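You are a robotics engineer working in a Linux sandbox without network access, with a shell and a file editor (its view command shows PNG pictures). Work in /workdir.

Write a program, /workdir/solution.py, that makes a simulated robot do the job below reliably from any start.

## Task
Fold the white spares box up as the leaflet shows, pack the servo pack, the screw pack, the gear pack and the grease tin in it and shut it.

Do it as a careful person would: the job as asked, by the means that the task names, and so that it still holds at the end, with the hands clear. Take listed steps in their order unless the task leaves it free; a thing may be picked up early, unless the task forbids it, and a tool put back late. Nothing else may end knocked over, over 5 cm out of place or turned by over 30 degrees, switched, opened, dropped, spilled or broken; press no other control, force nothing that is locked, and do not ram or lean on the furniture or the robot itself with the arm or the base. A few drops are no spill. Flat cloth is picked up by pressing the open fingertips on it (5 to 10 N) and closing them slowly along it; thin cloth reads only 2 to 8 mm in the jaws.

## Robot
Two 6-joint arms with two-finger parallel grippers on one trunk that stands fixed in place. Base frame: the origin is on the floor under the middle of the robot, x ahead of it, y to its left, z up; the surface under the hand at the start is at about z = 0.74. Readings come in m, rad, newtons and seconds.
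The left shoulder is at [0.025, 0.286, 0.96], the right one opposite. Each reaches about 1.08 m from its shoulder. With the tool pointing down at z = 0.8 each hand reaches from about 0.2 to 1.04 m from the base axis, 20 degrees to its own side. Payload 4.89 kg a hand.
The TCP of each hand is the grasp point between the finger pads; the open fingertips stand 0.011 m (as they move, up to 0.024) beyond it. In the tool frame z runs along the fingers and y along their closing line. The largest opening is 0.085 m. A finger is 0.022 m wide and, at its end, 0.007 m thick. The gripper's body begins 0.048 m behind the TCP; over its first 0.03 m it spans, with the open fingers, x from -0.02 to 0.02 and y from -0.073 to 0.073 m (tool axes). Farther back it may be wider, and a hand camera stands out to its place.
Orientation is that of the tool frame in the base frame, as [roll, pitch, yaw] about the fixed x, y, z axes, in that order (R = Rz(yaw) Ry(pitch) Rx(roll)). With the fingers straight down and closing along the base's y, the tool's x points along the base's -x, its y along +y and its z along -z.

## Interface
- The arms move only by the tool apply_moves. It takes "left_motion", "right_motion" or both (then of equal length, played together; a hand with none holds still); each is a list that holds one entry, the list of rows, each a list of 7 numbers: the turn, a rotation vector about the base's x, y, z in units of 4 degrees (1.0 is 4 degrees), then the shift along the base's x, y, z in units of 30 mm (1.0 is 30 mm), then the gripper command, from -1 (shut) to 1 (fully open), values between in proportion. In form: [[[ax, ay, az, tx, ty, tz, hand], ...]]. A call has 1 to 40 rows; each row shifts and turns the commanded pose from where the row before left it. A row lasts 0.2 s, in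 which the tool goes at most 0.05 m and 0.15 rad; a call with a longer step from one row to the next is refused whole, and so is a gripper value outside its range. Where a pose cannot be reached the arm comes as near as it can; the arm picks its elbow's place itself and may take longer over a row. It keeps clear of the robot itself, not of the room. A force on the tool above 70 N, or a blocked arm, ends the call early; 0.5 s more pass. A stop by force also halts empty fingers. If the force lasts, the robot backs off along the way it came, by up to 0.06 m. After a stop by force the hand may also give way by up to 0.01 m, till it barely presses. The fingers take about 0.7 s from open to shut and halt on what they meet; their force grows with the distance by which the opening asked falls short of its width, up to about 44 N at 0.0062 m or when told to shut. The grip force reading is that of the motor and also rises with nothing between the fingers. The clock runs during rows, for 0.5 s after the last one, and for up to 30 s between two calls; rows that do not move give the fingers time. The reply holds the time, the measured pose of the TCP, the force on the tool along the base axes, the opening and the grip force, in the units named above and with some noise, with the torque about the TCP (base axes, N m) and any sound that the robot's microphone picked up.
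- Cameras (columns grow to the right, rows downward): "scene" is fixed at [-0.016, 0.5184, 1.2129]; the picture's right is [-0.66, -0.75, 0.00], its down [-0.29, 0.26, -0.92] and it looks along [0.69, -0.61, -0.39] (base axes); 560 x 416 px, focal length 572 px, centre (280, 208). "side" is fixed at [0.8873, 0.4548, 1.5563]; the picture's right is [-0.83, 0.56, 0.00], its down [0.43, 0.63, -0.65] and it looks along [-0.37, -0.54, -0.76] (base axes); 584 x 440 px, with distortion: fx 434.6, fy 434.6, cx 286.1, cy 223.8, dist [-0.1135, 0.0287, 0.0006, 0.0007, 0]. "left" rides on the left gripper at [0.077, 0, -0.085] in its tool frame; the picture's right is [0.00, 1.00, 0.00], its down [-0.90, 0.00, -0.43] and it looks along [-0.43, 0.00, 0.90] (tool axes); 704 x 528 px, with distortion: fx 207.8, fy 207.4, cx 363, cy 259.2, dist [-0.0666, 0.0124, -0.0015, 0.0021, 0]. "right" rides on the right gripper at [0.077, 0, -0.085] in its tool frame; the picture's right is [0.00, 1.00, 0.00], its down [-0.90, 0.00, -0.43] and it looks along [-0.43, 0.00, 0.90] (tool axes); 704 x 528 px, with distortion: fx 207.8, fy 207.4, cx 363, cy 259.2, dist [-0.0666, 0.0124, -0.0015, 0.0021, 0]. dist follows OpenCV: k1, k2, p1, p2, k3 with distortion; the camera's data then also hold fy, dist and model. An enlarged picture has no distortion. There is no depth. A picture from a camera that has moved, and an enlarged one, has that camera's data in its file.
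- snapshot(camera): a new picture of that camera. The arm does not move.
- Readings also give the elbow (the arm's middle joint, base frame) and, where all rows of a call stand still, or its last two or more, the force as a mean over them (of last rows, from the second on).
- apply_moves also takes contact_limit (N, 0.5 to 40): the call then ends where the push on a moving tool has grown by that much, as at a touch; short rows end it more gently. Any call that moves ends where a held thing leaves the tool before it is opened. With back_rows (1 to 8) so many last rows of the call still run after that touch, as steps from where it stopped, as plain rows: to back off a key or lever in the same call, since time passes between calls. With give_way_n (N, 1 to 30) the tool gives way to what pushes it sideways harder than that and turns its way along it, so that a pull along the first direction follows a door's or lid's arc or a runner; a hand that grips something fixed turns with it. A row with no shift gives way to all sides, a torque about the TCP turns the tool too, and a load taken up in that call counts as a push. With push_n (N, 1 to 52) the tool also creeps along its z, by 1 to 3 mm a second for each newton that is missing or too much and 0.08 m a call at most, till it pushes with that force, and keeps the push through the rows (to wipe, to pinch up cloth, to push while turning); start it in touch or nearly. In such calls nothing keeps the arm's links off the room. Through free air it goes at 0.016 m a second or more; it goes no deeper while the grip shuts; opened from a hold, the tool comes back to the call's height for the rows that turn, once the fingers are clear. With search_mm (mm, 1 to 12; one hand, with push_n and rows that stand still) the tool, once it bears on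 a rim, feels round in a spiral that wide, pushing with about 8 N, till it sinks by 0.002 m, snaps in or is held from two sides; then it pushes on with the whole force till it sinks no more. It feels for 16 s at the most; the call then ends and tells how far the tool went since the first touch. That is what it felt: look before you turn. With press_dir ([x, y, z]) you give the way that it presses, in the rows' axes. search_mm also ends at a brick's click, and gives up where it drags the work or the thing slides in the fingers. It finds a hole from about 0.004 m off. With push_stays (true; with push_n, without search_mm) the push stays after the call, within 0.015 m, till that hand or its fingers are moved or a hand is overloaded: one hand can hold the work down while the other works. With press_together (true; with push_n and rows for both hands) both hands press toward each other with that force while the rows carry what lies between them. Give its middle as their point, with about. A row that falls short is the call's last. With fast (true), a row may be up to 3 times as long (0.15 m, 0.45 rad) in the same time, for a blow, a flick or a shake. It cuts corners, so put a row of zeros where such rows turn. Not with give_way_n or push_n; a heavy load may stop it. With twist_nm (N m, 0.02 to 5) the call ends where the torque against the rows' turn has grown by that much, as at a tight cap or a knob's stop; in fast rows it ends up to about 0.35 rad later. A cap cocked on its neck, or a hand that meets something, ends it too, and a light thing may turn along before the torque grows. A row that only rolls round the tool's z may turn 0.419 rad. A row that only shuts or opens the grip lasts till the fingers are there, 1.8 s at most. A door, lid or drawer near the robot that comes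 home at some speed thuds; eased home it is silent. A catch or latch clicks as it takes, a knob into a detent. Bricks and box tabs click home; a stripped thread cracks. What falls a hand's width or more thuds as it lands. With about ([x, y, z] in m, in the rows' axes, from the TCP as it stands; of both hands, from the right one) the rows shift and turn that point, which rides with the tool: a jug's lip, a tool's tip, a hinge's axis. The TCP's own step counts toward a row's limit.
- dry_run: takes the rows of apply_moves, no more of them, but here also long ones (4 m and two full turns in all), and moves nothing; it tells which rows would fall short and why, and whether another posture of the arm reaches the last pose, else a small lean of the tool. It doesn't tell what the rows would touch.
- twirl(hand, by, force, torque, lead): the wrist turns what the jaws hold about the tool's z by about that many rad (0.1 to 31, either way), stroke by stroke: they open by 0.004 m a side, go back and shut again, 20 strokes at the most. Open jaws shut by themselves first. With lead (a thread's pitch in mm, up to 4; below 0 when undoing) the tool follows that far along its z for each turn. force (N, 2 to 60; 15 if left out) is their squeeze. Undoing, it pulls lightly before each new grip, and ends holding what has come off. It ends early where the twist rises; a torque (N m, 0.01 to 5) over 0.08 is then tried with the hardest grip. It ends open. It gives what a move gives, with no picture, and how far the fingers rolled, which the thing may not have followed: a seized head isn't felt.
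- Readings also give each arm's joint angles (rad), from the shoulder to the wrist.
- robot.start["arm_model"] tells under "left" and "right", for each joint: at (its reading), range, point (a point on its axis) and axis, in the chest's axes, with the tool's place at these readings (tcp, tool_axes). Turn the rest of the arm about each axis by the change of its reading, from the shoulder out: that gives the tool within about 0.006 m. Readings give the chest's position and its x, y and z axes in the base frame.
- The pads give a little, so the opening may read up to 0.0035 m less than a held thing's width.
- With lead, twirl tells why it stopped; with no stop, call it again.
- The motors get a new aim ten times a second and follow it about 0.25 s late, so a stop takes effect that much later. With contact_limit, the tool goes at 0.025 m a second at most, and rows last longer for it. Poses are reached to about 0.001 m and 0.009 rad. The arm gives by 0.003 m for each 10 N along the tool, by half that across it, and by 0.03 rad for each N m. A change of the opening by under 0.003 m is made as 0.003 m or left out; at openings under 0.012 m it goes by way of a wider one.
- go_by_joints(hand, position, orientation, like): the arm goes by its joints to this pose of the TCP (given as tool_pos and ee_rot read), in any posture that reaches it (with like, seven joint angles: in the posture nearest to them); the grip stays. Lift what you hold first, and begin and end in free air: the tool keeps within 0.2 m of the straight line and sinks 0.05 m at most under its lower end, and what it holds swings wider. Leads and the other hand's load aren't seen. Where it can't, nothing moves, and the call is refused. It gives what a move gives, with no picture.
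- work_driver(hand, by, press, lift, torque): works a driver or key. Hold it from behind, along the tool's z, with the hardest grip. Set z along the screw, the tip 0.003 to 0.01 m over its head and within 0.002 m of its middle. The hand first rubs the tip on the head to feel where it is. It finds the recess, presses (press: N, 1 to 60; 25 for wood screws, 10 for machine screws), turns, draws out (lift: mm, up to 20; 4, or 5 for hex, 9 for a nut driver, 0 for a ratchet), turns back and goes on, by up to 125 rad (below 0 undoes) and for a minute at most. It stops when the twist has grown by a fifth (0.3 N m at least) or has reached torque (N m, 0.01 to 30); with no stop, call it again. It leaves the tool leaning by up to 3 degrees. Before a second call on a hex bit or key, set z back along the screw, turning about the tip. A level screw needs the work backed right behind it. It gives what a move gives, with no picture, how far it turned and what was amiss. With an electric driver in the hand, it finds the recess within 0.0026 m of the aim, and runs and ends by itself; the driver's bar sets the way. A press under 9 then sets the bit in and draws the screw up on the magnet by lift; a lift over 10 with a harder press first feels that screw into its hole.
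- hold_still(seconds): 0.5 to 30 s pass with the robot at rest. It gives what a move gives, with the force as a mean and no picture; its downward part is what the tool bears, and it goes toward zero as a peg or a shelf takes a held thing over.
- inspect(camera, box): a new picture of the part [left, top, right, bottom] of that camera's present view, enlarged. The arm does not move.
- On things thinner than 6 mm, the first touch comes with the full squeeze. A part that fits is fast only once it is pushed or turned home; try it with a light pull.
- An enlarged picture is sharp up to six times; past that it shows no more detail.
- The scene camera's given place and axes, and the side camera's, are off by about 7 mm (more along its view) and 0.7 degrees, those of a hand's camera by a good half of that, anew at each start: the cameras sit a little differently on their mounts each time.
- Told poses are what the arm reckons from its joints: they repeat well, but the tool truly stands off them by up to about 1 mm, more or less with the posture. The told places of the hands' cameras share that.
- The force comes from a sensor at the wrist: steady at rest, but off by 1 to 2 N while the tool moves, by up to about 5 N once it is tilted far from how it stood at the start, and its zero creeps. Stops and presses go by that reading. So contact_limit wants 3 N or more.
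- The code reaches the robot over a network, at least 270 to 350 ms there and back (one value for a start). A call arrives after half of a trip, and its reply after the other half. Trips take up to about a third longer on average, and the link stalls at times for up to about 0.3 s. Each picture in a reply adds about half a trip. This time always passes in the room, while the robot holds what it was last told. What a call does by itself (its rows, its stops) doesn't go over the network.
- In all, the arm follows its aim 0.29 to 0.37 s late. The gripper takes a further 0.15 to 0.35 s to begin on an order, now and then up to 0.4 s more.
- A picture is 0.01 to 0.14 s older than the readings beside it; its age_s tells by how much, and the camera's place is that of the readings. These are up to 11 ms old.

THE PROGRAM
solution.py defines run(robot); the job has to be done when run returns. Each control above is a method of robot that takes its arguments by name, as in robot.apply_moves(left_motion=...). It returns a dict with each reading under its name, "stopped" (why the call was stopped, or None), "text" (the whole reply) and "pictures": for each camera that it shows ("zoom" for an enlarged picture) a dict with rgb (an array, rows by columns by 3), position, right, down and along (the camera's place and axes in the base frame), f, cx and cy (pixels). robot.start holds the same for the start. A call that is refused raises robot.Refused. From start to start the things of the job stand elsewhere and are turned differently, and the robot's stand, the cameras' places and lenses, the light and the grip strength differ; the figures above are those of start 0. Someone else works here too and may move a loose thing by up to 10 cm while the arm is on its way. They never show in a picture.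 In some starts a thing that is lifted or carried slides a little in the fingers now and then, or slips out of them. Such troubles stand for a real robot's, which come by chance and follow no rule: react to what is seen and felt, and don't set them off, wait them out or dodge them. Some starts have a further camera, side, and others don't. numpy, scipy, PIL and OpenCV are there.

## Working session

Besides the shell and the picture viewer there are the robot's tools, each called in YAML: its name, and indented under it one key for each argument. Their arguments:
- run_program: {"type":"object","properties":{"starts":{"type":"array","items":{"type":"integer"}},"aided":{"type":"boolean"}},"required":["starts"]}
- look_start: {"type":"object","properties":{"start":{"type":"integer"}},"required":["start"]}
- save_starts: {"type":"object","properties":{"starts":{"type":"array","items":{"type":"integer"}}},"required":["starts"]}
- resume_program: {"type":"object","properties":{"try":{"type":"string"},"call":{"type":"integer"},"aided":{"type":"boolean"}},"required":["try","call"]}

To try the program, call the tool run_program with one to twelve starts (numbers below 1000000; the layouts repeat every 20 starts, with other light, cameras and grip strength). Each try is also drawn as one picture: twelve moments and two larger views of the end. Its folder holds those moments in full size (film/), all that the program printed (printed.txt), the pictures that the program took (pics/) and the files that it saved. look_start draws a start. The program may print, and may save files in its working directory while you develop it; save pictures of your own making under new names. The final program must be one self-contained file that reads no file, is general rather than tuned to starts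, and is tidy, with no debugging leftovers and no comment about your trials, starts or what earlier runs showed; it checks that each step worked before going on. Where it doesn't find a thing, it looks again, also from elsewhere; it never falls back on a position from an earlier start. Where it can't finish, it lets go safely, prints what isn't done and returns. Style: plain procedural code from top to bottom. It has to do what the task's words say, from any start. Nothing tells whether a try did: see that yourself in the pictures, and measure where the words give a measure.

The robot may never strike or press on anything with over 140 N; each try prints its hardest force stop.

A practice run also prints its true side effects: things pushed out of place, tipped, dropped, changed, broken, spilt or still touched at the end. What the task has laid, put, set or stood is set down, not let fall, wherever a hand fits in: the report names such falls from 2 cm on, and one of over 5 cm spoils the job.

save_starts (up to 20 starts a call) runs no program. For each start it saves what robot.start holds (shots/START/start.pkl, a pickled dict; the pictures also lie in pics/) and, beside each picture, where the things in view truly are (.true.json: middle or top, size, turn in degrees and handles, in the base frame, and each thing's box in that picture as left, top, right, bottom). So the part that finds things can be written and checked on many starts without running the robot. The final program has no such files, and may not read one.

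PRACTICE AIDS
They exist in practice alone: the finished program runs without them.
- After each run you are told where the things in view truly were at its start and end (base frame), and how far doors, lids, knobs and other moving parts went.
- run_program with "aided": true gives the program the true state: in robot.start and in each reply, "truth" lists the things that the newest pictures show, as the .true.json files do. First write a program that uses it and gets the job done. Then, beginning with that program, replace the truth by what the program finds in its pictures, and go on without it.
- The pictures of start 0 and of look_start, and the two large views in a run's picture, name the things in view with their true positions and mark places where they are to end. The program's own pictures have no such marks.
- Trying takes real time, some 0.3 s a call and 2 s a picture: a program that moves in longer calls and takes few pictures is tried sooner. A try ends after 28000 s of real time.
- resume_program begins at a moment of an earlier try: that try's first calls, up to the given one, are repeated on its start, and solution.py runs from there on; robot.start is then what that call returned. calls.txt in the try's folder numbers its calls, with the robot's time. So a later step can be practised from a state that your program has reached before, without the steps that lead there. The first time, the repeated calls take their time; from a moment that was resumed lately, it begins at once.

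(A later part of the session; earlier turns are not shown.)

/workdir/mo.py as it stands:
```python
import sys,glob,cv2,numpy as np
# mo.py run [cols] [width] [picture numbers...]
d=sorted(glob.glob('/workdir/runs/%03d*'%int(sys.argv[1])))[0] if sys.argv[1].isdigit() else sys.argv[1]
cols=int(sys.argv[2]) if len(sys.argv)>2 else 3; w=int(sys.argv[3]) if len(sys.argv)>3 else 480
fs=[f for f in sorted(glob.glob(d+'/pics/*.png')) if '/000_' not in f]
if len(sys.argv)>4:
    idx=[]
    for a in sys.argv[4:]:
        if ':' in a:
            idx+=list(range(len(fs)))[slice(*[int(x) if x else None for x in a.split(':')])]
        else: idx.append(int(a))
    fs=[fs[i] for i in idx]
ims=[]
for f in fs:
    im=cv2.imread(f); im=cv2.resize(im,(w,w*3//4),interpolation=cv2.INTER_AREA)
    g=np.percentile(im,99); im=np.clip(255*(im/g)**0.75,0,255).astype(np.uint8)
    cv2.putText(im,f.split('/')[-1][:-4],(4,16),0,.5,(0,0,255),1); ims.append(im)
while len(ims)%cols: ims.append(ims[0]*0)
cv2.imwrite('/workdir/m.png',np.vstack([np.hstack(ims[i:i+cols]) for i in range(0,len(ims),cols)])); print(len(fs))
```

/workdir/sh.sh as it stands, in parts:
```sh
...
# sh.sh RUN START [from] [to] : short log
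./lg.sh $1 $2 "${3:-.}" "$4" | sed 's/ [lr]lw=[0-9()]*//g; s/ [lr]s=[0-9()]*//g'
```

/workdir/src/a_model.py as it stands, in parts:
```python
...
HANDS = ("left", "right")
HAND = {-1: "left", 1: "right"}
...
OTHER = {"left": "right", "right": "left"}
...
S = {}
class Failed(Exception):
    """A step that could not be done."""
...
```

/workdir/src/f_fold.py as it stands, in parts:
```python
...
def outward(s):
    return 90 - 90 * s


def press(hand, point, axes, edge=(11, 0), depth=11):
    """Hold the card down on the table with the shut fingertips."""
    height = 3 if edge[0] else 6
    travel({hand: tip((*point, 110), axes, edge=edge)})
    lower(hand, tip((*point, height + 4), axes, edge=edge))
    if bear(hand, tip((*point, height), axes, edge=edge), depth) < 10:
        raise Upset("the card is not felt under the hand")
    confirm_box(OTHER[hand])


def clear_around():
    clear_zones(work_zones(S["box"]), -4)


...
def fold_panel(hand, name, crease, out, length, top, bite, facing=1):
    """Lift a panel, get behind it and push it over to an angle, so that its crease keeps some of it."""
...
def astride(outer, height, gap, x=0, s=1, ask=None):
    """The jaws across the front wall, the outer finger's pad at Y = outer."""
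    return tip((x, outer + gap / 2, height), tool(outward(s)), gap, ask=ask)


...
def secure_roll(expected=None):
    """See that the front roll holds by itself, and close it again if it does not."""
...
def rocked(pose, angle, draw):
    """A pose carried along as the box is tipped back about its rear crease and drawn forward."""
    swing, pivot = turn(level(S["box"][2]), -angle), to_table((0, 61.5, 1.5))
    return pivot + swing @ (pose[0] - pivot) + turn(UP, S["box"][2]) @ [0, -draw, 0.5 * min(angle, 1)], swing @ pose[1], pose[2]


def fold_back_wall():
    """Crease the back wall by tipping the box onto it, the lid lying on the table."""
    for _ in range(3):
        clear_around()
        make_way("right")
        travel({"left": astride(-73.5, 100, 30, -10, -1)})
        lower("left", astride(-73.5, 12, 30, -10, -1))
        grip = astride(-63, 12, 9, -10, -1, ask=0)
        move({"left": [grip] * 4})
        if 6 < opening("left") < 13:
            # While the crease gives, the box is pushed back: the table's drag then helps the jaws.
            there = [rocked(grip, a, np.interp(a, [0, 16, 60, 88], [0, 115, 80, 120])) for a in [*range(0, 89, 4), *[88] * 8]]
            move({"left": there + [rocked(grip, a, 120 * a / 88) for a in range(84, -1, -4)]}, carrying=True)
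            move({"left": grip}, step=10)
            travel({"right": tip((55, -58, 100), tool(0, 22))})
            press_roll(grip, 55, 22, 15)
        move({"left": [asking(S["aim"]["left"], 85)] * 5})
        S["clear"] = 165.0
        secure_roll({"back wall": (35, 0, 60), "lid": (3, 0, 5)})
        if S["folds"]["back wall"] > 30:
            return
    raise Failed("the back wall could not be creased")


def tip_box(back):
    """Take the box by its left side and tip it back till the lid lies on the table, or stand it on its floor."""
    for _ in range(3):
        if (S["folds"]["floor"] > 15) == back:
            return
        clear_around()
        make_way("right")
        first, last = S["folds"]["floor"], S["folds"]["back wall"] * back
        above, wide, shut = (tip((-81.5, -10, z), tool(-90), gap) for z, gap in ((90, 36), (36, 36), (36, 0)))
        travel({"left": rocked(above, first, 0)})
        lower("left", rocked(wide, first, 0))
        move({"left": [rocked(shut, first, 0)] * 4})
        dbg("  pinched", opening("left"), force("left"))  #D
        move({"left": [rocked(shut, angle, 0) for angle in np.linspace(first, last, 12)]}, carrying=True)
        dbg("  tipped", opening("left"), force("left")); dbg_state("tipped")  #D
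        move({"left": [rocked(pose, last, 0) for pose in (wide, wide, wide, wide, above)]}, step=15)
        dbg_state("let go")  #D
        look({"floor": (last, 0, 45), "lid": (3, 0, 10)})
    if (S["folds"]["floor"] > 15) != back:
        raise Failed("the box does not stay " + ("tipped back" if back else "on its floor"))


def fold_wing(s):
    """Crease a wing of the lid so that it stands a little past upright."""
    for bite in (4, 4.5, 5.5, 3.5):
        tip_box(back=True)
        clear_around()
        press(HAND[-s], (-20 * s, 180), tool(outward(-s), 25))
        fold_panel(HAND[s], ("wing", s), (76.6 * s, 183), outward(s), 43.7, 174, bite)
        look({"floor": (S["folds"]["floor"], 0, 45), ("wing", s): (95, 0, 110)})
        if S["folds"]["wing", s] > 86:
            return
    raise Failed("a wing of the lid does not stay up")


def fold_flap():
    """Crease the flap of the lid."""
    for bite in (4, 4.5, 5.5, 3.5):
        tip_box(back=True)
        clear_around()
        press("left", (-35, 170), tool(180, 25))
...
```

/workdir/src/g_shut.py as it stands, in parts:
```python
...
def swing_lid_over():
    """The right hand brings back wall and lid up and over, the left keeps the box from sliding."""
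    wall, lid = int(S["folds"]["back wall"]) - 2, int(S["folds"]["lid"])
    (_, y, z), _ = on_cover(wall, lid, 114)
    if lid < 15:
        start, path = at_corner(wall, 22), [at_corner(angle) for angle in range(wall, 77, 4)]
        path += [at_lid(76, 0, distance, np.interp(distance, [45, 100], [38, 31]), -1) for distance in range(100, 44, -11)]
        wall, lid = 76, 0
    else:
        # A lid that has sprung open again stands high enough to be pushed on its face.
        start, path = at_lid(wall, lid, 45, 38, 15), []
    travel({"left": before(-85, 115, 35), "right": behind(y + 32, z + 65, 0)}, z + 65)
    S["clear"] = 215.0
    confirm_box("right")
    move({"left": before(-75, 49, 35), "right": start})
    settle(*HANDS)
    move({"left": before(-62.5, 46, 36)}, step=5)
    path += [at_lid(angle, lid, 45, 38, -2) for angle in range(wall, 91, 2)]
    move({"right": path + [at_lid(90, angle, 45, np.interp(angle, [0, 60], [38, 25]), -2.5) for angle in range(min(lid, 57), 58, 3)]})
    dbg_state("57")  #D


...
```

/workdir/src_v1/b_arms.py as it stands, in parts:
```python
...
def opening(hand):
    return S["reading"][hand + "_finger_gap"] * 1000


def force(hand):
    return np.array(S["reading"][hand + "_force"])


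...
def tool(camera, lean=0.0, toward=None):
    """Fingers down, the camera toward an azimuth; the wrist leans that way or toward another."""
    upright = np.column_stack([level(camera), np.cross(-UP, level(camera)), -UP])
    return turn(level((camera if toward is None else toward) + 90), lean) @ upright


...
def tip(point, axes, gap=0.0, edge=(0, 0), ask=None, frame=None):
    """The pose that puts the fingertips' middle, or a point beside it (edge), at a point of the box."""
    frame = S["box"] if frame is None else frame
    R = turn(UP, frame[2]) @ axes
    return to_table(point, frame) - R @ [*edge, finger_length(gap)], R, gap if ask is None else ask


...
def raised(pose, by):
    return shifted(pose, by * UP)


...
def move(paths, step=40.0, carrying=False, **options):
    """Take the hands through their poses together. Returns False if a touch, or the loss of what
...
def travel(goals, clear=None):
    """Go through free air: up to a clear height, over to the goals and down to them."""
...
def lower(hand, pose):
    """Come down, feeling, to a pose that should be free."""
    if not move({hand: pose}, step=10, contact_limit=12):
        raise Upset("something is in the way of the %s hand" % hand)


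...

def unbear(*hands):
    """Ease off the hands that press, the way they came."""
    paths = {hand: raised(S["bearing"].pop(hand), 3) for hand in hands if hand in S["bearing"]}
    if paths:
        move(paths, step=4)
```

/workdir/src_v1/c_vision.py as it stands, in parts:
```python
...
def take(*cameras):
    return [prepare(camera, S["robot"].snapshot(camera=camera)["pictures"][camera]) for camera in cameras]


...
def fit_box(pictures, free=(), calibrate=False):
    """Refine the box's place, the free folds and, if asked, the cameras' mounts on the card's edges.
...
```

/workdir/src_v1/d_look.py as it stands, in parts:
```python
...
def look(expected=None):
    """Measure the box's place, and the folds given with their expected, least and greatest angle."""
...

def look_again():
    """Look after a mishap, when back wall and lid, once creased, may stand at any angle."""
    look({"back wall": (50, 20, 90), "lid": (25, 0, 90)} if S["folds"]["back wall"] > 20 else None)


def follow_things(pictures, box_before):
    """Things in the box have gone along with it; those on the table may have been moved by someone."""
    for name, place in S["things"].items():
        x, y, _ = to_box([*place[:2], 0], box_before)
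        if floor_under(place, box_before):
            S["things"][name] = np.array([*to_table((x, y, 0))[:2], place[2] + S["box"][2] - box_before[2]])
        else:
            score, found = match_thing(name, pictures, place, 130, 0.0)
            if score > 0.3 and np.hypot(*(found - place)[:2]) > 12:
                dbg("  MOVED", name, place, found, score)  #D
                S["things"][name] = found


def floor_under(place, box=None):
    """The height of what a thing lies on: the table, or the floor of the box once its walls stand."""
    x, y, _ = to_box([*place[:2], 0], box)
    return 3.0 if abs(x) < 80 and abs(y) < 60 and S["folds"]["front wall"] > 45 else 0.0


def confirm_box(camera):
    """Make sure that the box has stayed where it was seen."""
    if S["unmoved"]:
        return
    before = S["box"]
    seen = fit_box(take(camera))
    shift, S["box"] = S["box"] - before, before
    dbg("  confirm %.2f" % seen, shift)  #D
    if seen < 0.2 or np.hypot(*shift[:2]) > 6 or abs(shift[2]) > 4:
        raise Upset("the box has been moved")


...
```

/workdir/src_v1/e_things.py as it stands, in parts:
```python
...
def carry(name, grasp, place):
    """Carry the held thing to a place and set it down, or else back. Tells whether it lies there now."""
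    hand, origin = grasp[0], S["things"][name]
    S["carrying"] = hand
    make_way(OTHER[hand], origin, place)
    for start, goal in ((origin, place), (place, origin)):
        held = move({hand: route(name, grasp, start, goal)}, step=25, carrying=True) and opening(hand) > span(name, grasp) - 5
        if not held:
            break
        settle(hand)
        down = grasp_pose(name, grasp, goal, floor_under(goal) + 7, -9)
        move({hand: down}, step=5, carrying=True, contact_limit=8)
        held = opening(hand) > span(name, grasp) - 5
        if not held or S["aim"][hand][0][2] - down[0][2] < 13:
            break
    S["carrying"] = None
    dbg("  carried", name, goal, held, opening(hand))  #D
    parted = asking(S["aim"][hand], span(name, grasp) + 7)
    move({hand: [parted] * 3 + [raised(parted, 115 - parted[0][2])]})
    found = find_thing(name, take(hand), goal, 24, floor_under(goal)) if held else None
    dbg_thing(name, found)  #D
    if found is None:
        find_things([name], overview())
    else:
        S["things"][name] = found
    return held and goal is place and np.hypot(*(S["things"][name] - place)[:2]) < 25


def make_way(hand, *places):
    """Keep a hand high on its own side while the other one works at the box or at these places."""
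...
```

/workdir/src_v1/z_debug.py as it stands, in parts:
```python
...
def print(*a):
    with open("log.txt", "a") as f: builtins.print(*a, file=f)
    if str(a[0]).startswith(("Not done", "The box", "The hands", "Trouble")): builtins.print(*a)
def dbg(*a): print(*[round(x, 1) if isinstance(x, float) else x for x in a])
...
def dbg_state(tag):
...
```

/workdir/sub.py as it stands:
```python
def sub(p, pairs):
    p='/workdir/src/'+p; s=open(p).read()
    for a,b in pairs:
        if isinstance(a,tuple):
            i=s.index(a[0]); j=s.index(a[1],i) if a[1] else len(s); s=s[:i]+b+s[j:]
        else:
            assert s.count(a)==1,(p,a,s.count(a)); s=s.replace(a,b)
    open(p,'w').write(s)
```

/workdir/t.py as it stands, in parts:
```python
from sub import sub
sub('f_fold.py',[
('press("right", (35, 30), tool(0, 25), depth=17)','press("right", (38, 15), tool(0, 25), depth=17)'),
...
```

```bash
cd /workdir && python3 - <<'E'
from sub import sub
sub('f_fold.py',[(('def tip_box',None),'''def tip_box(back):
    """Take the box by its left side and tip it back till the lid lies on the table, or stand it on its floor."""
    for tries_left in (3, 2, 1, 0):
        if (S["folds"]["floor"] > 15) == back:
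            return
        if not tries_left:
            raise Failed("the box does not stay " + ("tipped back" if back else "on its floor"))
        clear_around()
        make_way("right")
        first, last = S["folds"]["floor"], S["folds"]["back wall"] if back else 0
        above, wide, shut = (tip((-81.5, -10, z), tool(-90), gap) for z, gap in ((90, 36), (36, 36), (36, 0)))
        travel({"left": rocked(above, first, 0)})
        lower("left", rocked(wide, first, 0))
        move({"left": [rocked(shut, first, 0)] * 4})
        dbg("  pinched", opening("left"), force("left"))  #D
        move({"left": [rocked(shut, angle, 0) for angle in np.linspace(first, last, 12)]}, carrying=True)
        dbg("  tipped", opening("left"), force("left")); dbg_state("tipped")  #D
        if back:
            flatten = [tip((40, 200, z), tool(0, 25), edge=(11, 0)) for z in (60, 2, 2, 2, 25)]
            travel({"right": flatten[0]})
            move({"right": flatten}, step=8)
            dbg_state("flattened")  #D
        move({"left": [rocked(pose, last, 0) for pose in (wide, wide, wide, wide, above)]}, step=15)
        dbg_state("let go")  #D
        look({"floor": (last, 0, 45), "lid": (0, 0, 10)})


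def look_at_lid(name, expected):
    """Measure a fold of the lid, which has to lie on the table for that."""
    look({"floor": (S["folds"]["floor"], 0, 45), name: expected})
    if S["folds"]["floor"] < 15:
        S["folds"][name] = expected[0]
        tip_box(back=True)
        look({name: expected})
    return S["folds"][name]


def fold_wing(s):
    """Crease a wing of the lid so that it stands a little past upright."""
    for bite in (4, 4.5, 5.5, 3.5):
        tip_box(back=True)
        clear_around()
        press(HAND[-s], (-20 * s, 180), tool(outward(-s), 25))
        fold_panel(HAND[s], ("wing", s), (76.6 * s, 183), outward(s), 43.7, 174, bite)
        if look_at_lid(("wing", s), (95, 0, 110)) > 86:
            return
    raise Failed("a wing of the lid does not stay up")


def fold_flap():
    """Crease the flap of the lid."""
    for bite in (4, 4.5, 5.5, 3.5):
        tip_box(back=True)
        clear_around()
        press("left", (-35, 170), tool(180, 25))
        fold_panel("right", "flap", (30, 226.3), 90, 42.3, 100, bite, facing=-1)
        if look_at_lid("flap", (48, 0, 80)) > 38:
            return
    raise Failed("the flap of the lid could not be creased")
'''),
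('''    for _ in range(3):
        clear_around()
        make_way("right")
        travel({"left": astride(-73.5''','''    for _ in range(3):
        tip_box(back=False)
        clear_around()
        make_way("right")
        travel({"left": astride(-73.5'''),
('''        if 6 < opening("left") < 13:
''','''        S["folds"]["back wall"], S["clear"] = 33.0, 165.0
        if 6 < opening("left") < 13:
'''),
('''        S["clear"] = 165.0
        secure_roll({"back wall": (35, 0, 60), "lid": (3, 0, 5)})
''','''        secure_roll({"back wall": (33, 0, 60), "lid": (5, 0, 10)})
''')])
sub('d_look.py',[(('def look_again','def follow_things'),'''def look_again():
    """Look after a mishap. Once the back wall is creased, the empty box may lie tipped back,
    and the lid of the packed one may stand at any angle."""
    if S["folds"]["back wall"] < 20:
        look()
    elif any(floor_under(place) for place in S["things"].values()):
        look({"back wall": (50, 20, 90), "lid": (25, 0, 90)})
    else:
        look({"floor": (S["folds"]["floor"], 0, 45), "back wall": (33, 0, 60)})


'''),
('def confirm_box(camera):','def confirm_box(*cameras):'),('fit_box(take(camera))','fit_box(take(*cameras))'),('the box has been moved','the box seems to have been moved')])
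sub('g_shut.py',[('confirm_box("right")','confirm_box(*HANDS)')])
E
./build.py state=061_start25:9
```

```text
/workdir/runs/061_start25/state_09_164.pkl
1728 lines
```

resume_program:
  try: "061_start25"
  call: 164
  aided: true

```text
start 25: the program ran to its end; ended at 1028 s after 224 calls; force stops 0; side effects: none; picture: runs/065_start25/film.png
truly, at the start (base frame, m): white spares box middle [0.66, 0.072, 0.741], turned -72.0 degrees; servo pack middle [0.683, 0.345, 0.75], turned 20.0 degrees; white spares box inside top [0.662, 0.072, 0.743], turned -72.0 degrees; screw pack middle [0.572, -0.14, 0.748], turned -67.0 degrees; gear pack middle [0.51, 0.227, 0.748], turned 13.0 degrees; grease tin middle [0.744, -0.197, 0.748], turned -71.0 degrees; white spares box left back ear middle [0.709, 0.2, 0.741], turned to 0.0 degrees (shut 90.0, open 0.0); white spares box left lid wing middle [0.793, 0.217, 0.741], turned to 0.0 degrees (shut 90.0, open 0.0); ring bearing middle [0.6, -0.385, 0.745], turned -90.0 degrees; white spares box right front ear middle [0.611, -0.058, 0.741], turned to -0.0 degrees (shut 90.0, open 0.0); white spares box left side middle [0.626, 0.173, 0.741], turned to -0.0 degrees (shut 90.0, open 0.0); turntable middle [0.72, -0.415, 0.766], turned -90.0 degrees; white spares box right side middle [0.694, -0.03, 0.741], turned to -0.0 degrees (shut 90.0, open 0.0); base motor middle [0.59, -0.47, 0.755], turned -90.0 degrees; white spares box lid middle [0.821, 0.125, 0.741], turned to -0.0 degrees (shut 90.0, open 0.0); white spares box left front ear middle [0.543, 0.146, 0.741], turned to -0.0 degrees (shut 90.0, open 0.0)
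truly, at the end (base frame, m): white spares box middle [0.532, 0.047, 0.741], turned -89.0 degrees; servo pack middle [0.505, 0.078, 0.753], turned -88.0 degrees; white spares box inside top [0.533, 0.047, 0.743], turned -89.0 degrees; screw pack middle [0.554, 0.078, 0.751], turned -88.0 degrees; gear pack middle [0.508, 0.014, 0.751], turned 91.0 degrees; grease tin middle [0.553, 0.015, 0.751], turned -70.0 degrees; white spares box left back ear middle [0.589, 0.102, 0.767], turned to 89.4 degrees (shut 90.0, open 0.0); white spares box right back ear middle [0.591, -0.005, 0.767], turned to 89.4 degrees (shut 90.0, open 0.0); white spares box right lid wing middle [0.537, -0.03, 0.774], turned to 88.5 degrees (shut 90.0, open 0.0); white spares box left lid wing middle [0.534, 0.125, 0.774], turned to 87.9 degrees (shut 90.0, open 0.0); white spares box right side middle [0.533, -0.034, 0.767], turned to 89.3 degrees (shut 90.0, open 0.0); white spares box left side middle [0.53, 0.129, 0.767], turned to 89.6 degrees (shut 90.0, open 0.0); white spares box lid middle [0.539, 0.048, 0.793], turned to 92.4 degrees (shut 90.0, open 0.0); white spares box back wall middle [0.594, 0.049, 0.767], turned to 87.5 degrees (shut 90.0, open 0.0); white spares box left front ear middle [0.472, 0.099, 0.767], turned to 89.6 degrees (shut 90.0, open 0.0); white spares box wall top middle [0.473, 0.046, 0.793], turned to 89.8 degrees (shut 90.0, open 0.0)
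truly, parts that move: white spares box left back ear turns from 90 (shut) to 0 (open) degrees: 0 at the start, 0 to 90 on the way, 89.4 at the end; white spares box left lid wing turns from 90 (shut) to 0 (open) degrees: 0 at the start, 0 to 118.1 on the way, 87.9 at the end; white spares box right front ear turns from 90 (shut) to 0 (open) degrees: -0 at the start, -0 to 90.2 on the way, 89.6 at the end; white spares box left side turns from 90 (shut) to 0 (open) degrees: -0 at the start, -0 to 90.5 on the way, 89.6 at the end; white spares box right side turns from 90 (shut) to 0 (open) degrees: -0 at the start, -0 to 89.9 on the way, 89.3 at the end; white spares box lid turns from 90 (shut) to 0 (open) degrees: -0 at the start, -0 to 92.4 on the way, 92.4 at the end; white spares box left front ear turns from 90 (shut) to 0 (open) degrees: -0 at the start, -0 to 89.7 on the way, 89.6 at the end; white spares box right back ear turns from 90 (shut) to 0 (open) degrees: 82.1 at the start, 82.1 to 90.1 on the way, 89.4 at the end
The box is folded, packed and shut.
```

```bash
cd /workdir && d=$(ls -d runs/* | tail -1); echo $d; cut -c1-250 $d/log.txt | sed 's/ [lr][fb]e=[0-9()]*//g; s/ [lr]s=[0-9()]*//g; s/ wt=[0-9()]*//; s/ iw=[0-9()]*//'
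```

```text
runs/065_start25
== stage 9 fold_back_wall call 164 t 470.9
bear [-0.9  1.8 38.7]
  clicks 2
#178 click box [-0.1  0.2 -0.1] tilt 1 bw=34 fw=90 lid=8
#183 look [537.2  47.  -88.3] 0.58  err [ 0.4  1.2 -0. ] fw=90(89) bw=34(33) lid=6(8)
== stage 10 fold_wing 1 call 183 t 522.1
  pinched 2.9 [ 0.4 -0.1  0.7]
  tipped 2.9 [-0.8  0.   0.8]
#189 tipped box [ 1.  10.9 -0.3] tilt 34 bw=34 fw=89 llw=1
#192 flattened box [ 0.9 13.8 -0.2] tilt 34 fw=89 lid=5
#194 let go box [ 1.1 13.8 -0.2] tilt 34 fw=89 lid=5
#197 look [536.8  46.7 -88.5] 0.87  err [ 0.7 13.6 -0.2] fl=35 fw=90(89) bw=34 lid=6
bear [ 0.9 -1.2 19.3]
  confirm 0.41 [4.1 0.7 0. ]
  edge off -0.1 felt 10.8
  end 6.9
#212 look [536.1  46.6 -88.3] 0.53  err [ 0.4  1.1 -0.2] fl=-0 fw=90 bw=34(34) lid=6(7) rlw=94(90)
  pinched 2.9 [ 0.2 -0.3  0.3]
  tipped 2.9 [-0.8  0.3  0.6]
#218 tipped box [ 0.5 11.8 -0.5] tilt 34 bw=34 fw=89
#221 flattened box [ 0.5 14.7 -0.2] tilt 34 fw=89 lid=5 rlw=90
#223 let go box [ 0.8 14.7 -0.2] tilt 34 fw=89 lid=5 rlw=90
#226 look [536.3  46.7 -88.6] 0.85  err [ 0.7 13.9 -0.1] fl=35 fw=90(89) bw=34 lid=6 rlw=95(90)
#229 look [536.2  46.6 -88.6] 0.86  err [ 0.6 14.  -0.1] fl=35 fw=90(89) bw=34 lid=6 rlw=94(90)
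== stage 11 fold_wing -1 call 229 t 641.8
bear [ 0.6  1.5 19.2]
  confirm 0.36 [ 2.9 -0.8  0.1]
  edge off -1.5 felt 8.6
  end 5.3
#244 look [535.2  45.6 -88.5] 0.57  err [ 0.3  1.  -0.1] fl=-0 fw=90 bw=34(34) lid=6(7) llw=93(89) rlw=94(90)
  pinched 2.9 [ 0.3 -0.6  0.6]
  tipped 2.9 [-1.2 -0.1  1.7]
#250 tipped box [-0.2 11.9 -0.2] tilt 34 bw=34 fw=89 llw=89
#253 flattened box [-0.3 14.6  0. ] tilt 34 fw=89 lid=5 llw=89 rlw=90
#255 let go box [-0.2 12.  -0.1] tilt 34 lid=5 llw=89 rlw=90
#258 look [535.3  46.2 -88.5] 0.85  err [ 0.3 13.9 -0.2] fl=35 fw=90(89) bw=34 lid=6 llw=95(89) rlw=94(90)
#261 look [535.2  46.2 -88.5] 0.85  err [ 0.3 14.  -0.1] fl=35 fw=90(89) bw=34 lid=6 llw=93(89) rlw=94(90)
== stage 12 fold_flap call 261 t 727.1
bear [-1.  -0.7 22.1]
  confirm 0.40 [ 3.4  2.  -0.9]
  edge off 0.1 felt 10.2
  end 6.3
#275 look [533.3  47.5 -89. ] 0.63  err [0.5 1.3 0.1] fl=1 fw=90 bw=34(33) lid=6(6) flap=50(48) llw=93(89) rlw=94(90)
  pinched 2.9 [0.3 0.  0.4]
  tipped 2.9 [-0.7  0.7  1. ]
#281 tipped box [-0.2 10.8 -0.1] tilt 32 bw=33 fw=89 llw=89
#284 flattened box [-0.3 13.5  0.5] tilt 32 flap=48 fw=89 lid=5 llw=89 rlw=90
#286 let go box [-0.5 10.9  0.4] tilt 33 flap=48 lid=5 llw=89 rlw=90
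#289 look [532.8  48.5 -89.1] 0.82  err [ 0.4 13.   0.2] fl=34 fw=90(89) bw=34 lid=4 flap=48 llw=93(89) rlw=94(90)
#292 look [532.7  48.2 -89.1] 0.81  err [ 0.2 13.1  0.2] fl=34 fw=90(89) bw=34 lid=4 flap=49 llw=93(89) rlw=94(90)
== stage 13 tip_box False call 292 t 806.4
  pinched 2.9 [0.2 0.3 1. ]
  tipped 2.9 [ 0.7 -0.5  2.9]
#298 tipped box [0.6 1.9 0.2] tilt 1 bw=32 fw=89 llw=89
#300 let go box [0.8 1.9 0.2] tilt 0 bw=32 fw=89 llw=89
#303 look [532.3  47.7 -88.9] 0.62  err [0.2 2.3 0. ] fl=1 fw=90 bw=34(32) lid=5(6) flap=49(48) llw=93(89) rlw=94(90)
== stage 14 pack servo pack call 303 t 829.1
#306  thing servo pack [682. 346.  20.] 0.76 err [ 1. -1.  0.] ('left', -90, 0) 22
  gripped 52.0
  carried servo pack [510.8  76.3 -88.9] True 52.0
#313  thing servo pack [507.8  77.3  90. ] 0.41 err [ 1.2 -1.3  1. ]
#316 look [532.2  47.8 -88.9] 0.62  err [0.3 2.4 0.1] fl=1 fw=90(89) bw=34(32) lid=5(6) flap=49(48) llw=93(89) rlw=94(90)
== stage 15 pack screw pack call 316 t 861.9
#319  thing screw pack [ 589. -149.   88.] 0.73 err [ 1. -1.  2.] ('right', 90, 0) 22
  gripped 46.4
  carried screw pack [ 555.6   78.2 -268.9] True 46.4
#326  thing screw pack [555.6  79.2  94. ] 0.40 err [ 1.4 -1.2 -2. ]
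#329 look [532.4  47.9 -88.9] 0.61  err [0.5 2.2 0.1] fl=1 fw=90(89) bw=34(32) lid=5(6) flap=49(48) llw=93(89) rlw=94(90)
== stage 16 pack gear pack call 329 t 889.9
#332  thing gear pack [509. 249.   0.] 0.66 err [2. 1. 0.] ('left', 90, 0) 22
  gripped 42.0
  carried gear pack [ 512.    14.5 -268.9] True 42.0
#339  thing gear pack [512.   15.5  92. ] 0.43 err [-1.  -1.5 -1. ]
#342 look [532.4  47.8 -88.9] 0.61  err [0.4 2.2 0.1] fl=1 fw=90(89) bw=34(32) lid=5(6) flap=49(48) llw=93(89) rlw=94(90)
== stage 17 pack grease tin call 342 t 922.3
#345  thing grease tin [ 745. -197.    0.] 0.90 err [ -1.   0. -71.] ('right', 90, 0) 22
  gripped 38.9
  carried grease tin [ 556.    15.3 -268.9] True 38.9
#352  thing grease tin [554.   16.3   0. ] 0.58 err [  2.   -1.3 -70. ]
#355 look [532.5  47.8 -88.9] 0.61  err [0.3 2.1 0. ] fl=1 fw=90(89) bw=34(32) lid=5(6) flap=49(48) llw=93(89) rlw=94(90)
== stage 18 shut_lid call 355 t 951.4
  confirm 0.41 [ 0.1  0.4 -0.5]
#363 57 box [ 0.  -0.6  0.2] tilt 0 bw=90 flap=48 fw=90 lid=56
  cover 0.64 [-4.2  0.5  0.2] 60.9
#368 behind box [ 0.  -2.1  0.2] tilt 0 bw=88 flap=62 fw=89 lid=66
#370 flap box [ 0.5 -2.1  0.2] tilt 0 bw=87 flap=102 fw=89 lid=68
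  in [-3.4  1.8 14.5]
#373 in box [ 0.5 -2.1  0.2] tilt 0 bw=88 flap=101 fw=90 lid=79
#376 held box [ 0.8 -1.9 -0.2] tilt 0 bw=86 flap=98 fw=90 lid=80 rlw=90
  58 [-2.5 -0.5  2.4]
#379 58 box [ 0.5 -0.9  0. ] tilt 0 bw=87 flap=88 lid=91 llw=88 rlw=88
  flush [0.1 0.5 1.8]
#384 flush box [ 0.6 -0.8 -0. ] tilt 0 flap=87 fw=89 lid=92 llw=88 rlw=88
#387 look [531.3  47.6 -88.8] 0.43  err [ 0.2  0.3 -0. ] fw=90 bw=88(88) lid=92(92) flap=90 llw=90(88) rlw=90(88)
  beyond [0. 0.]
#388 end box [ 0.4 -0.9  0. ] tilt 0 bw=88 lid=92 llw=88 rlw=88
The box is folded, packed and shut.
```

```bash
cd /workdir && grep -l "" runs/*/log.txt | wc -l; grep "Trouble" runs/*/log.txt runs/06[23]*/printed.txt | cut -c1-150; echo; grep -c "MOVED" runs/*/log.txt | grep -v ":0"; grep -h "confirm" runs/0[56]*/log.txt | awk '{print $2}' | sort -n | head -30 | tr '\n' ' '
```

```text
74
runs/042_start15/log.txt:Trouble: stopped in row 18 (left hand): the force on the tool passed its limit at 70 N (the readings are from after the stop)
runs/042_start5/log.txt:Trouble: the box has been moved.
runs/042_start5/log.txt:Trouble: the box has been moved.
runs/042_start5/log.txt:Trouble: the box has been moved.
runs/047_start9/log.txt:Trouble: stopped in row 11 (left hand): the force on the tool passed its limit at 83 N (the readings are from after the stop);
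runs/049_start9/log.txt:Trouble: the box has been moved.
runs/057_start16/log.txt:Trouble: a pose is out of reach.
runs/059_start21/log.txt:Trouble: a pose is out of reach.
runs/060_start22/log.txt:Trouble: the box has been moved.
runs/060_start28/log.txt:Trouble: the box has been moved.
runs/061_start45/log.txt:Trouble: the box has been moved.
runs/062_start103/printed.txt:Trouble: the box has been moved.
runs/063_start119/printed.txt:Trouble: the box has been moved.

runs/059_start32/log.txt:1
runs/060_start25/log.txt:1
0.13 0.17 0.25 0.27 0.28 0.30 0.30 0.32 0.33 0.35 0.36 0.37 0.37 0.38 0.38 0.40 0.41 0.41 0.42 0.43 0.43 0.44 0.47 0.48 0.56 0.56 0.57 0.58 0.59 0.60 
```

```bash
cd /workdir && for r in 042_start5 049_start9 060_start22 060_start28; do echo $r; grep -B3 -A2 "box has been moved" runs/$r/log.txt | cut -c1-110; done; grep -B2 -A1 MOVED runs/*/log.txt | cut -c1-160
```

```text
042_start5
== stage 5 fold_ears -1 call 104 t 294.4
bear [-1.3  2.5 22.5]
  confirm 0.35 [  0.4 -11.    2.8]
Trouble: the box has been moved.
#114 look [545.3  42.1 -87.9] 0.81  err [-1.5 -0.1  0.1] ls=93(90) rs=88(84) rfe=87(83) rbe=89(83)
bear [-1.4  2.  20.9]
  confirm 0.34 [  0.5 -10.6   2.8]
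Trouble: the box has been moved.
#124 look [545.   42.4 -88. ] 0.80  err [-1.4 -0.2  0. ] ls=93(90) rs=88(84) rfe=87(83) rbe=89(83)
bear [-1.9  1.5 21.6]
  confirm 0.35 [ 0.4 -9.6  2.5]
Trouble: the box has been moved.
#134 look [544.2  42.3 -88.1] 0.82  err [-1.6 -0.6 -0. ] ls=93(90) rs=88(84) rfe=87(83) rbe=89(83)
Not done: fold the box, pack the servo pack, pack the screw pack, pack the gear pack, pack the grease tin, shu
049_start9
#289 look [574.2  45.  -88.7] 0.55  err [ 0.   1.2 -0.3] fw=25(37) wt=83(46) iw=97(58) ls=94(83) lfe=90(78) lb
bear [-0.5  0.6 19.3]
  confirm 0.32 [-0.1 -6.3  1.6]
Trouble: the box has been moved.
#299 look [573.2  44.9 -88.9] 0.55  err [ 0.1  1.2 -0.1] fw=25(38) wt=83(43) iw=97(58) ls=94(83) lfe=90(78) lb
#302 look [573.3  44.6 -88.9] 0.59  err [-0.1  1.1 -0.1] fw=41 wt=83 iw=97 ls=94(83) lfe=90(78) lbe=86(79) rs=
060_start22
#279 look [517.7  52.4 -89. ] 0.69  err [ 0.1  1.7 -0.5] fw=91(89) wt=83(88) iw=97(91) bw=33(34) lid=8(7) flap
== stage 17 shut_lid call 279 t 782.3
  confirm 0.17 [-0.3  0.5 -0.5]
Trouble: the box has been moved.
#286 look [517.9  52.3 -89.1] 0.68  err [ 0.   1.6 -0.4] fw=91(89) wt=83(88) iw=97(91) bw=33(34) lid=8(7) flap
  cover 0.56 [-2.6  1.   0.1] 60.0
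060_start28
#275 look [523.7  50.7 -89.6] 0.66  err [ 0.1  1.8 -0.1] fw=91(90) wt=83(84) iw=97(95) bw=33(33) lid=6(6) flap
== stage 17 shut_lid call 275 t 758.1
  confirm 0.13 [ 0.  -0.6 -0.7]
Trouble: the box has been moved.
#282 look [523.7  50.7 -89.5] 0.69  err [ 0.1  1.9 -0.1] fw=91(90) wt=83(84) iw=97(95) bw=32(33) lid=7(6) flap
  cover 0.50 [-5.5 -0.2  0.1] 56.9
runs/059_start32/log.txt-  confirm 0.83 [ 0.2 -0.2 -0. ]
runs/059_start32/log.txt-#111 look [529.6  46.5 -89.5] 0.84  err [ 0.9 -0.1 -0.1] ls=95(91) lfe=-25(-25) lbe=-26(-25) rs=88(84) rfe=86(81) rbe=87(82)
runs/059_start32/log.txt:  MOVED servo pack [419. 222.   0.] [431. 225. 108.] 0.33680847
runs/059_start32/log.txt-== stage 5 fold_ears -1 call 111 t 290.6
--
runs/060_start25/log.txt-  end 8.0
runs/060_start25/log.txt-#82 look [540.9  43.8 -88.2] 0.94  err [0.7 0.8 0. ] ls=55(52) rs=56(54)
runs/060_start25/log.txt:  MOVED screw pack [ 589. -149.   90.] [ 523. -167.   90.] 0.37308612
runs/060_start25/log.txt-== stage 3 set_sides call 82 t 201.3
```

```bash
cd /workdir && python3 - <<'E'
import glob,re,numpy as np
for f in sorted(glob.glob('runs/0[456]*/log.txt')):
    last={}
    for l in open(f):
        m=re.match(r'#(\d+)\s+thing (\w+ \w+) \[([^\]]*)\] \S+ (?:err \[([^\]]*)\])?\s*(\(.*)?',l)
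        if m:
            p=np.array(m[3].split(),float)
            if m[4]: p=p+np.array(m[4].split(),float)
            if m[5] and m[2] in last and np.hypot(*(p-last[m[2]])[:2])>15: print(f,m[1],m[2],last[m[2]][:2],p[:2])
            last[m[2]]=p
    n=sum('False' in l for l in open(f) if 'carried' in l)
    if n: print(f,'lost',n)
E
```

```text
runs/041_start11/log.txt lost 1
runs/041_start12/log.txt 19 servo pack [353.  95.] [407.  94.]
runs/041_start17/log.txt 284 grease tin [ 578. -217.] [ 533. -291.]
runs/041_start6/log.txt 220 gear pack [756. 278.] [762. 212.]
runs/042_start7/log.txt 22 servo pack [617. 159.] [667.  99.]
runs/042_start7/log.txt 263 servo pack [652. 220.] [516. 173.]
runs/042_start7/log.txt 315 screw pack [ 496. -262.] [ 499. -243.]
runs/042_start7/log.txt lost 3
runs/045_start15/log.txt 308 gear pack [640. 250.] [549. 249.]
runs/045_start15/log.txt lost 1
runs/045_start16/log.txt 254 servo pack [714. 280.] [636. 284.]
runs/045_start16/log.txt lost 1
runs/051_start14/log.txt 31 gear pack [625. 203.] [704. 190.]
runs/051_start18/log.txt 22 screw pack [ 738. -116.] [ 729. -206.]
runs/059_start32/log.txt 22 servo pack [353.  95.] [369. 161.]
runs/060_start21/log.txt 277 screw pack [ 453. -213.] [ 477. -143.]
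runs/060_start21/log.txt lost 2
runs/060_start25/log.txt 257 screw pack [ 589. -150.] [ 520. -169.]
runs/060_start25/log.txt lost 1
runs/060_start26/log.txt 239 screw pack [ 460. -192.] [ 430. -270.]
runs/060_start26/log.txt 269 gear pack [757. 278.] [592. 277.]
runs/060_start26/log.txt lost 2
runs/061_start33/log.txt 220 servo pack [589. 220.] [631. 163.]
```

```bash
cd /workdir && python3 - <<'E'
from sub import sub
sub('f_fold.py',[(('        if back:\n            flatten','        move({"left": [rocked(pose, last, 0)'),''),
('''        look({"floor": (last, 0, 45), "lid": (0, 0, 10)})''','''        look({"floor": (last, 0, 45), "lid": (5, 0, 10)})'''),
('''    """Measure a fold of the lid, which has to lie on the table for that."""
''','''    """Let the lid up slowly, so that the box stays tipped back, and measure one of the lid's folds."""
    unbear(*HANDS, height=15, step=2)
'''),
('''    travel({hand: tip((*point, 110), axes, edge=edge)})
    lower(''','''    travel({hand: tip((*point, 110), axes, edge=edge)})
    confirm_box(OTHER[hand])
    lower('''),
('''under the hand")
    confirm_box(OTHER[hand])
''','''under the hand")
''')])
sub('b_arms.py',[('def unbear(*hands):','def unbear(*hands, height=3, step=4):'),('raised(S["bearing"].pop(hand), 3)','raised(S["bearing"].pop(hand), height)'),('move(paths, step=4)','move(paths, step=step)')])
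sub('e_things.py',[('''    S["carrying"] = None
''','''    S["carrying"] = None
    if not held:
        print("Trouble: the %s has slipped from the fingers." % name)
''')])
E
./build.py state=061_start25:9 stop=14
```

```text
/workdir/runs/061_start25/state_09_164.pkl
1728 lines
```

resume_program:
  try: "061_start25"
  call: 164
  aided: true

```text
start 25: the program ran to its end; ended at 716 s after 86 calls; force stops 0; side effects: none; picture: runs/066_start25/film.png
truly, at the start (base frame, m): white spares box middle [0.66, 0.072, 0.741], turned -72.0 degrees; servo pack middle [0.683, 0.345, 0.75], turned 20.0 degrees; white spares box inside top [0.662, 0.072, 0.743], turned -72.0 degrees; screw pack middle [0.572, -0.14, 0.748], turned -67.0 degrees; gear pack middle [0.51, 0.227, 0.748], turned 13.0 degrees; grease tin middle [0.744, -0.197, 0.748], turned -71.0 degrees; white spares box left back ear middle [0.709, 0.2, 0.741], turned to 0.0 degrees (shut 90.0, open 0.0); white spares box left lid wing middle [0.793, 0.217, 0.741], turned to 0.0 degrees (shut 90.0, open 0.0); ring bearing middle [0.6, -0.385, 0.745], turned -90.0 degrees; white spares box right front ear middle [0.611, -0.058, 0.741], turned to -0.0 degrees (shut 90.0, open 0.0); white spares box left side middle [0.626, 0.173, 0.741], turned to -0.0 degrees (shut 90.0, open 0.0); turntable middle [0.72, -0.415, 0.766], turned -90.0 degrees; white spares box right side middle [0.694, -0.03, 0.741], turned to -0.0 degrees (shut 90.0, open 0.0); base motor middle [0.59, -0.47, 0.755], turned -90.0 degrees; white spares box lid middle [0.821, 0.125, 0.741], turned to -0.0 degrees (shut 90.0, open 0.0); white spares box left front ear middle [0.543, 0.146, 0.741], turned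 to -0.0 degrees (shut 90.0, open 0.0)
truly, at the end (base frame, m): white spares box middle [0.536, 0.05, 0.741], turned -88.0 degrees; servo pack middle [0.683, 0.345, 0.75], turned 20.0 degrees; white spares box inside top [0.538, 0.05, 0.743], turned -88.0 degrees; screw pack middle [0.59, -0.15, 0.748], turned -90.0 degrees; gear pack middle [0.511, 0.25, 0.748], turned 0.0 degrees; grease tin middle [0.744, -0.197, 0.748], turned -71.0 degrees; white spares box left lid wing middle [0.671, 0.133, 0.822], turned to 89.5 degrees (shut 90.0, open 0.0); white spares box right lid wing middle [0.677, -0.022, 0.822], turned to 89.3 degrees (shut 90.0, open 0.0); white spares box lid flap middle [0.728, 0.058, 0.863], turned to 48.8 degrees (shut 90.0, open 0.0); white spares box left back ear middle [0.595, 0.106, 0.767], turned to 84.7 degrees (shut 90.0, open 0.0); white spares box right back ear middle [0.599, -0.001, 0.767], turned to 84.3 degrees (shut 90.0, open 0.0); white spares box lid middle [0.684, 0.056, 0.805], turned to 7.0 degrees (shut 90.0, open 0.0); white spares box right side middle [0.54, -0.032, 0.767], turned to 89.2 degrees (shut 90.0, open 0.0); white spares box left side middle [0.533, 0.131, 0.767], turned to 89.5 degrees (shut 90.0, open 0.0); white spares box back wall middle [0.619, 0.053, 0.755], turned to 32.9 degrees (shut 90.0, open 0.0); white spares box left front ear middle [0.476, 0.1, 0.767], turned to 89.6 degrees (shut 90.0, open 0.0)
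truly, parts that move: white spares box left back ear turns from 90 (shut) to 0 (open) degrees: 0 at the start, 0 to 85.9 on the way, 84.7 at the end; white spares box left lid wing turns from 90 (shut) to 0 (open) degrees: 0 at the start, 0 to 118.7 on the way, 89.5 at the end; white spares box right front ear turns from 90 (shut) to 0 (open) degrees: -0 at the start, -0 to -0 on the way, -0 at the end; white spares box left side turns from 90 (shut) to 0 (open) degrees: -0 at the start, -0 to 90.5 on the way, 89.5 at the end; white spares box right side turns from 90 (shut) to 0 (open) degrees: -0 at the start, -0 to 89.9 on the way, 89.2 at the end; white spares box lid turns from 90 (shut) to 0 (open) degrees: -0 at the start, -0 to 7.7 on the way, 7 at the end; white spares box left front ear turns from 90 (shut) to 0 (open) degrees: -0 at the start, -0 to 89.6 on the way, 89.6 at the end; white spares box right back ear turns from 90 (shut) to 0 (open) degrees: 82.1 at the start, 82.1 to 86.4 on the way, 84.3 at the end
The box is folded, packed and shut.
```

```bash
cd /workdir && cat > lt.sh <<'E'
#!/bin/bash
cut -c1-250 | sed 's/ [lr][fb]e=[-0-9()]*//g; s/ [lr]s=[0-9()]*//g; s/ wt=[0-9()]*//; s/ iw=[0-9()]*//'
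E
chmod +x lt.sh; d=$(ls -d runs/* | tail -1); echo $d; ./lt.sh < $d/log.txt; python3 mo.py $d 4 380 
```

```text
runs/066_start25
== stage 9 fold_back_wall call 164 t 470.9
bear [-1.1  4.3 36.8]
  clicks 2
#178 click box [-0.6  0.   0.4] tilt 1 bw=34 fw=90 lid=8
#183 look [536.5  47.7 -87. ] 0.57  err [0.3 1.1 0.1] fw=91(89) bw=34(34) lid=6(8)
== stage 10 fold_wing 1 call 183 t 522.8
  pinched 2.9 [0.2 0.1 0.4]
  tipped 2.9 [0.1 0.9 1.1]
#189 tipped box [-0.1 11.6 -0.2] tilt 34 bw=34 fw=89 llw=1
#191 let go box [-0.2 11.7 -0.1] tilt 34 bw=34 fw=89 lid=8 llw=1
#194 look [536.2  48.4 -87.1] 0.84  err [ 0.5 11.9 -0.1] fl=35 fw=91(89) bw=34(34) lid=9
  confirm 0.91 [-0.   0.2  0. ]
bear [ 0.2 -0.8 18.4]
  edge off -0.2 felt 9.7
  end 5.9
#209 look [535.4  48.3 -87. ] 0.81  err [ 0.3 12.7 -0.2] fl=36 fw=91(89) bw=34(34) lid=9(6) rlw=94(89)
== stage 11 fold_wing -1 call 209 t 595.6
  confirm 0.77 [-0.   0.3  0. ]
bear [-0.2  1.2 19.4]
  edge off -1.3 felt 8.6
  end 6.4
#224 look [535.2  47.4 -86.9] 0.81  err [ 0.3 12.9 -0.1] fl=36 fw=91(89) bw=34(34) lid=9(6) llw=94(90) rlw=94(89)
== stage 12 fold_flap call 224 t 645.9
  confirm 0.85 [-0.2 -0.1 -0. ]
bear [ 0.3 -0.8 19.8]
  edge off 0.1 felt 12.1
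  end 6.3
#238 look [533.4  50.1 -87.7] 0.78  err [ 0.5 12.7 -0.1] fl=36 fw=91(89) bw=34(34) lid=9(6) flap=46(49) llw=94(90) rlw=94(89)
== stage 13 tip_box False call 238 t 690.2
  pinched 2.9 [0.5 0.1 1.2]
  tipped 2.9 [ 2.2 -0.7  6.7]
#244 tipped box [0.6 3.2 0.1] tilt 2 bw=34 fw=89 lid=6 llw=90
#246 let go box [0.6 3.  0.1] tilt 0 bw=33 fw=89 lid=7 llw=90
#249 look [534.8  50.2 -87.6] 0.56  err [ 0.6  1.6 -0.1] fl=1 fw=91 bw=34(33) lid=7(7) flap=46(49) llw=94(90) rlw=94(89)
#250 end box [ 0.6  1.6 -0.1] tilt 0 bw=33 flap=49 lid=7 llw=90 rlw=89
The box is folded, packed and shut.
22
```

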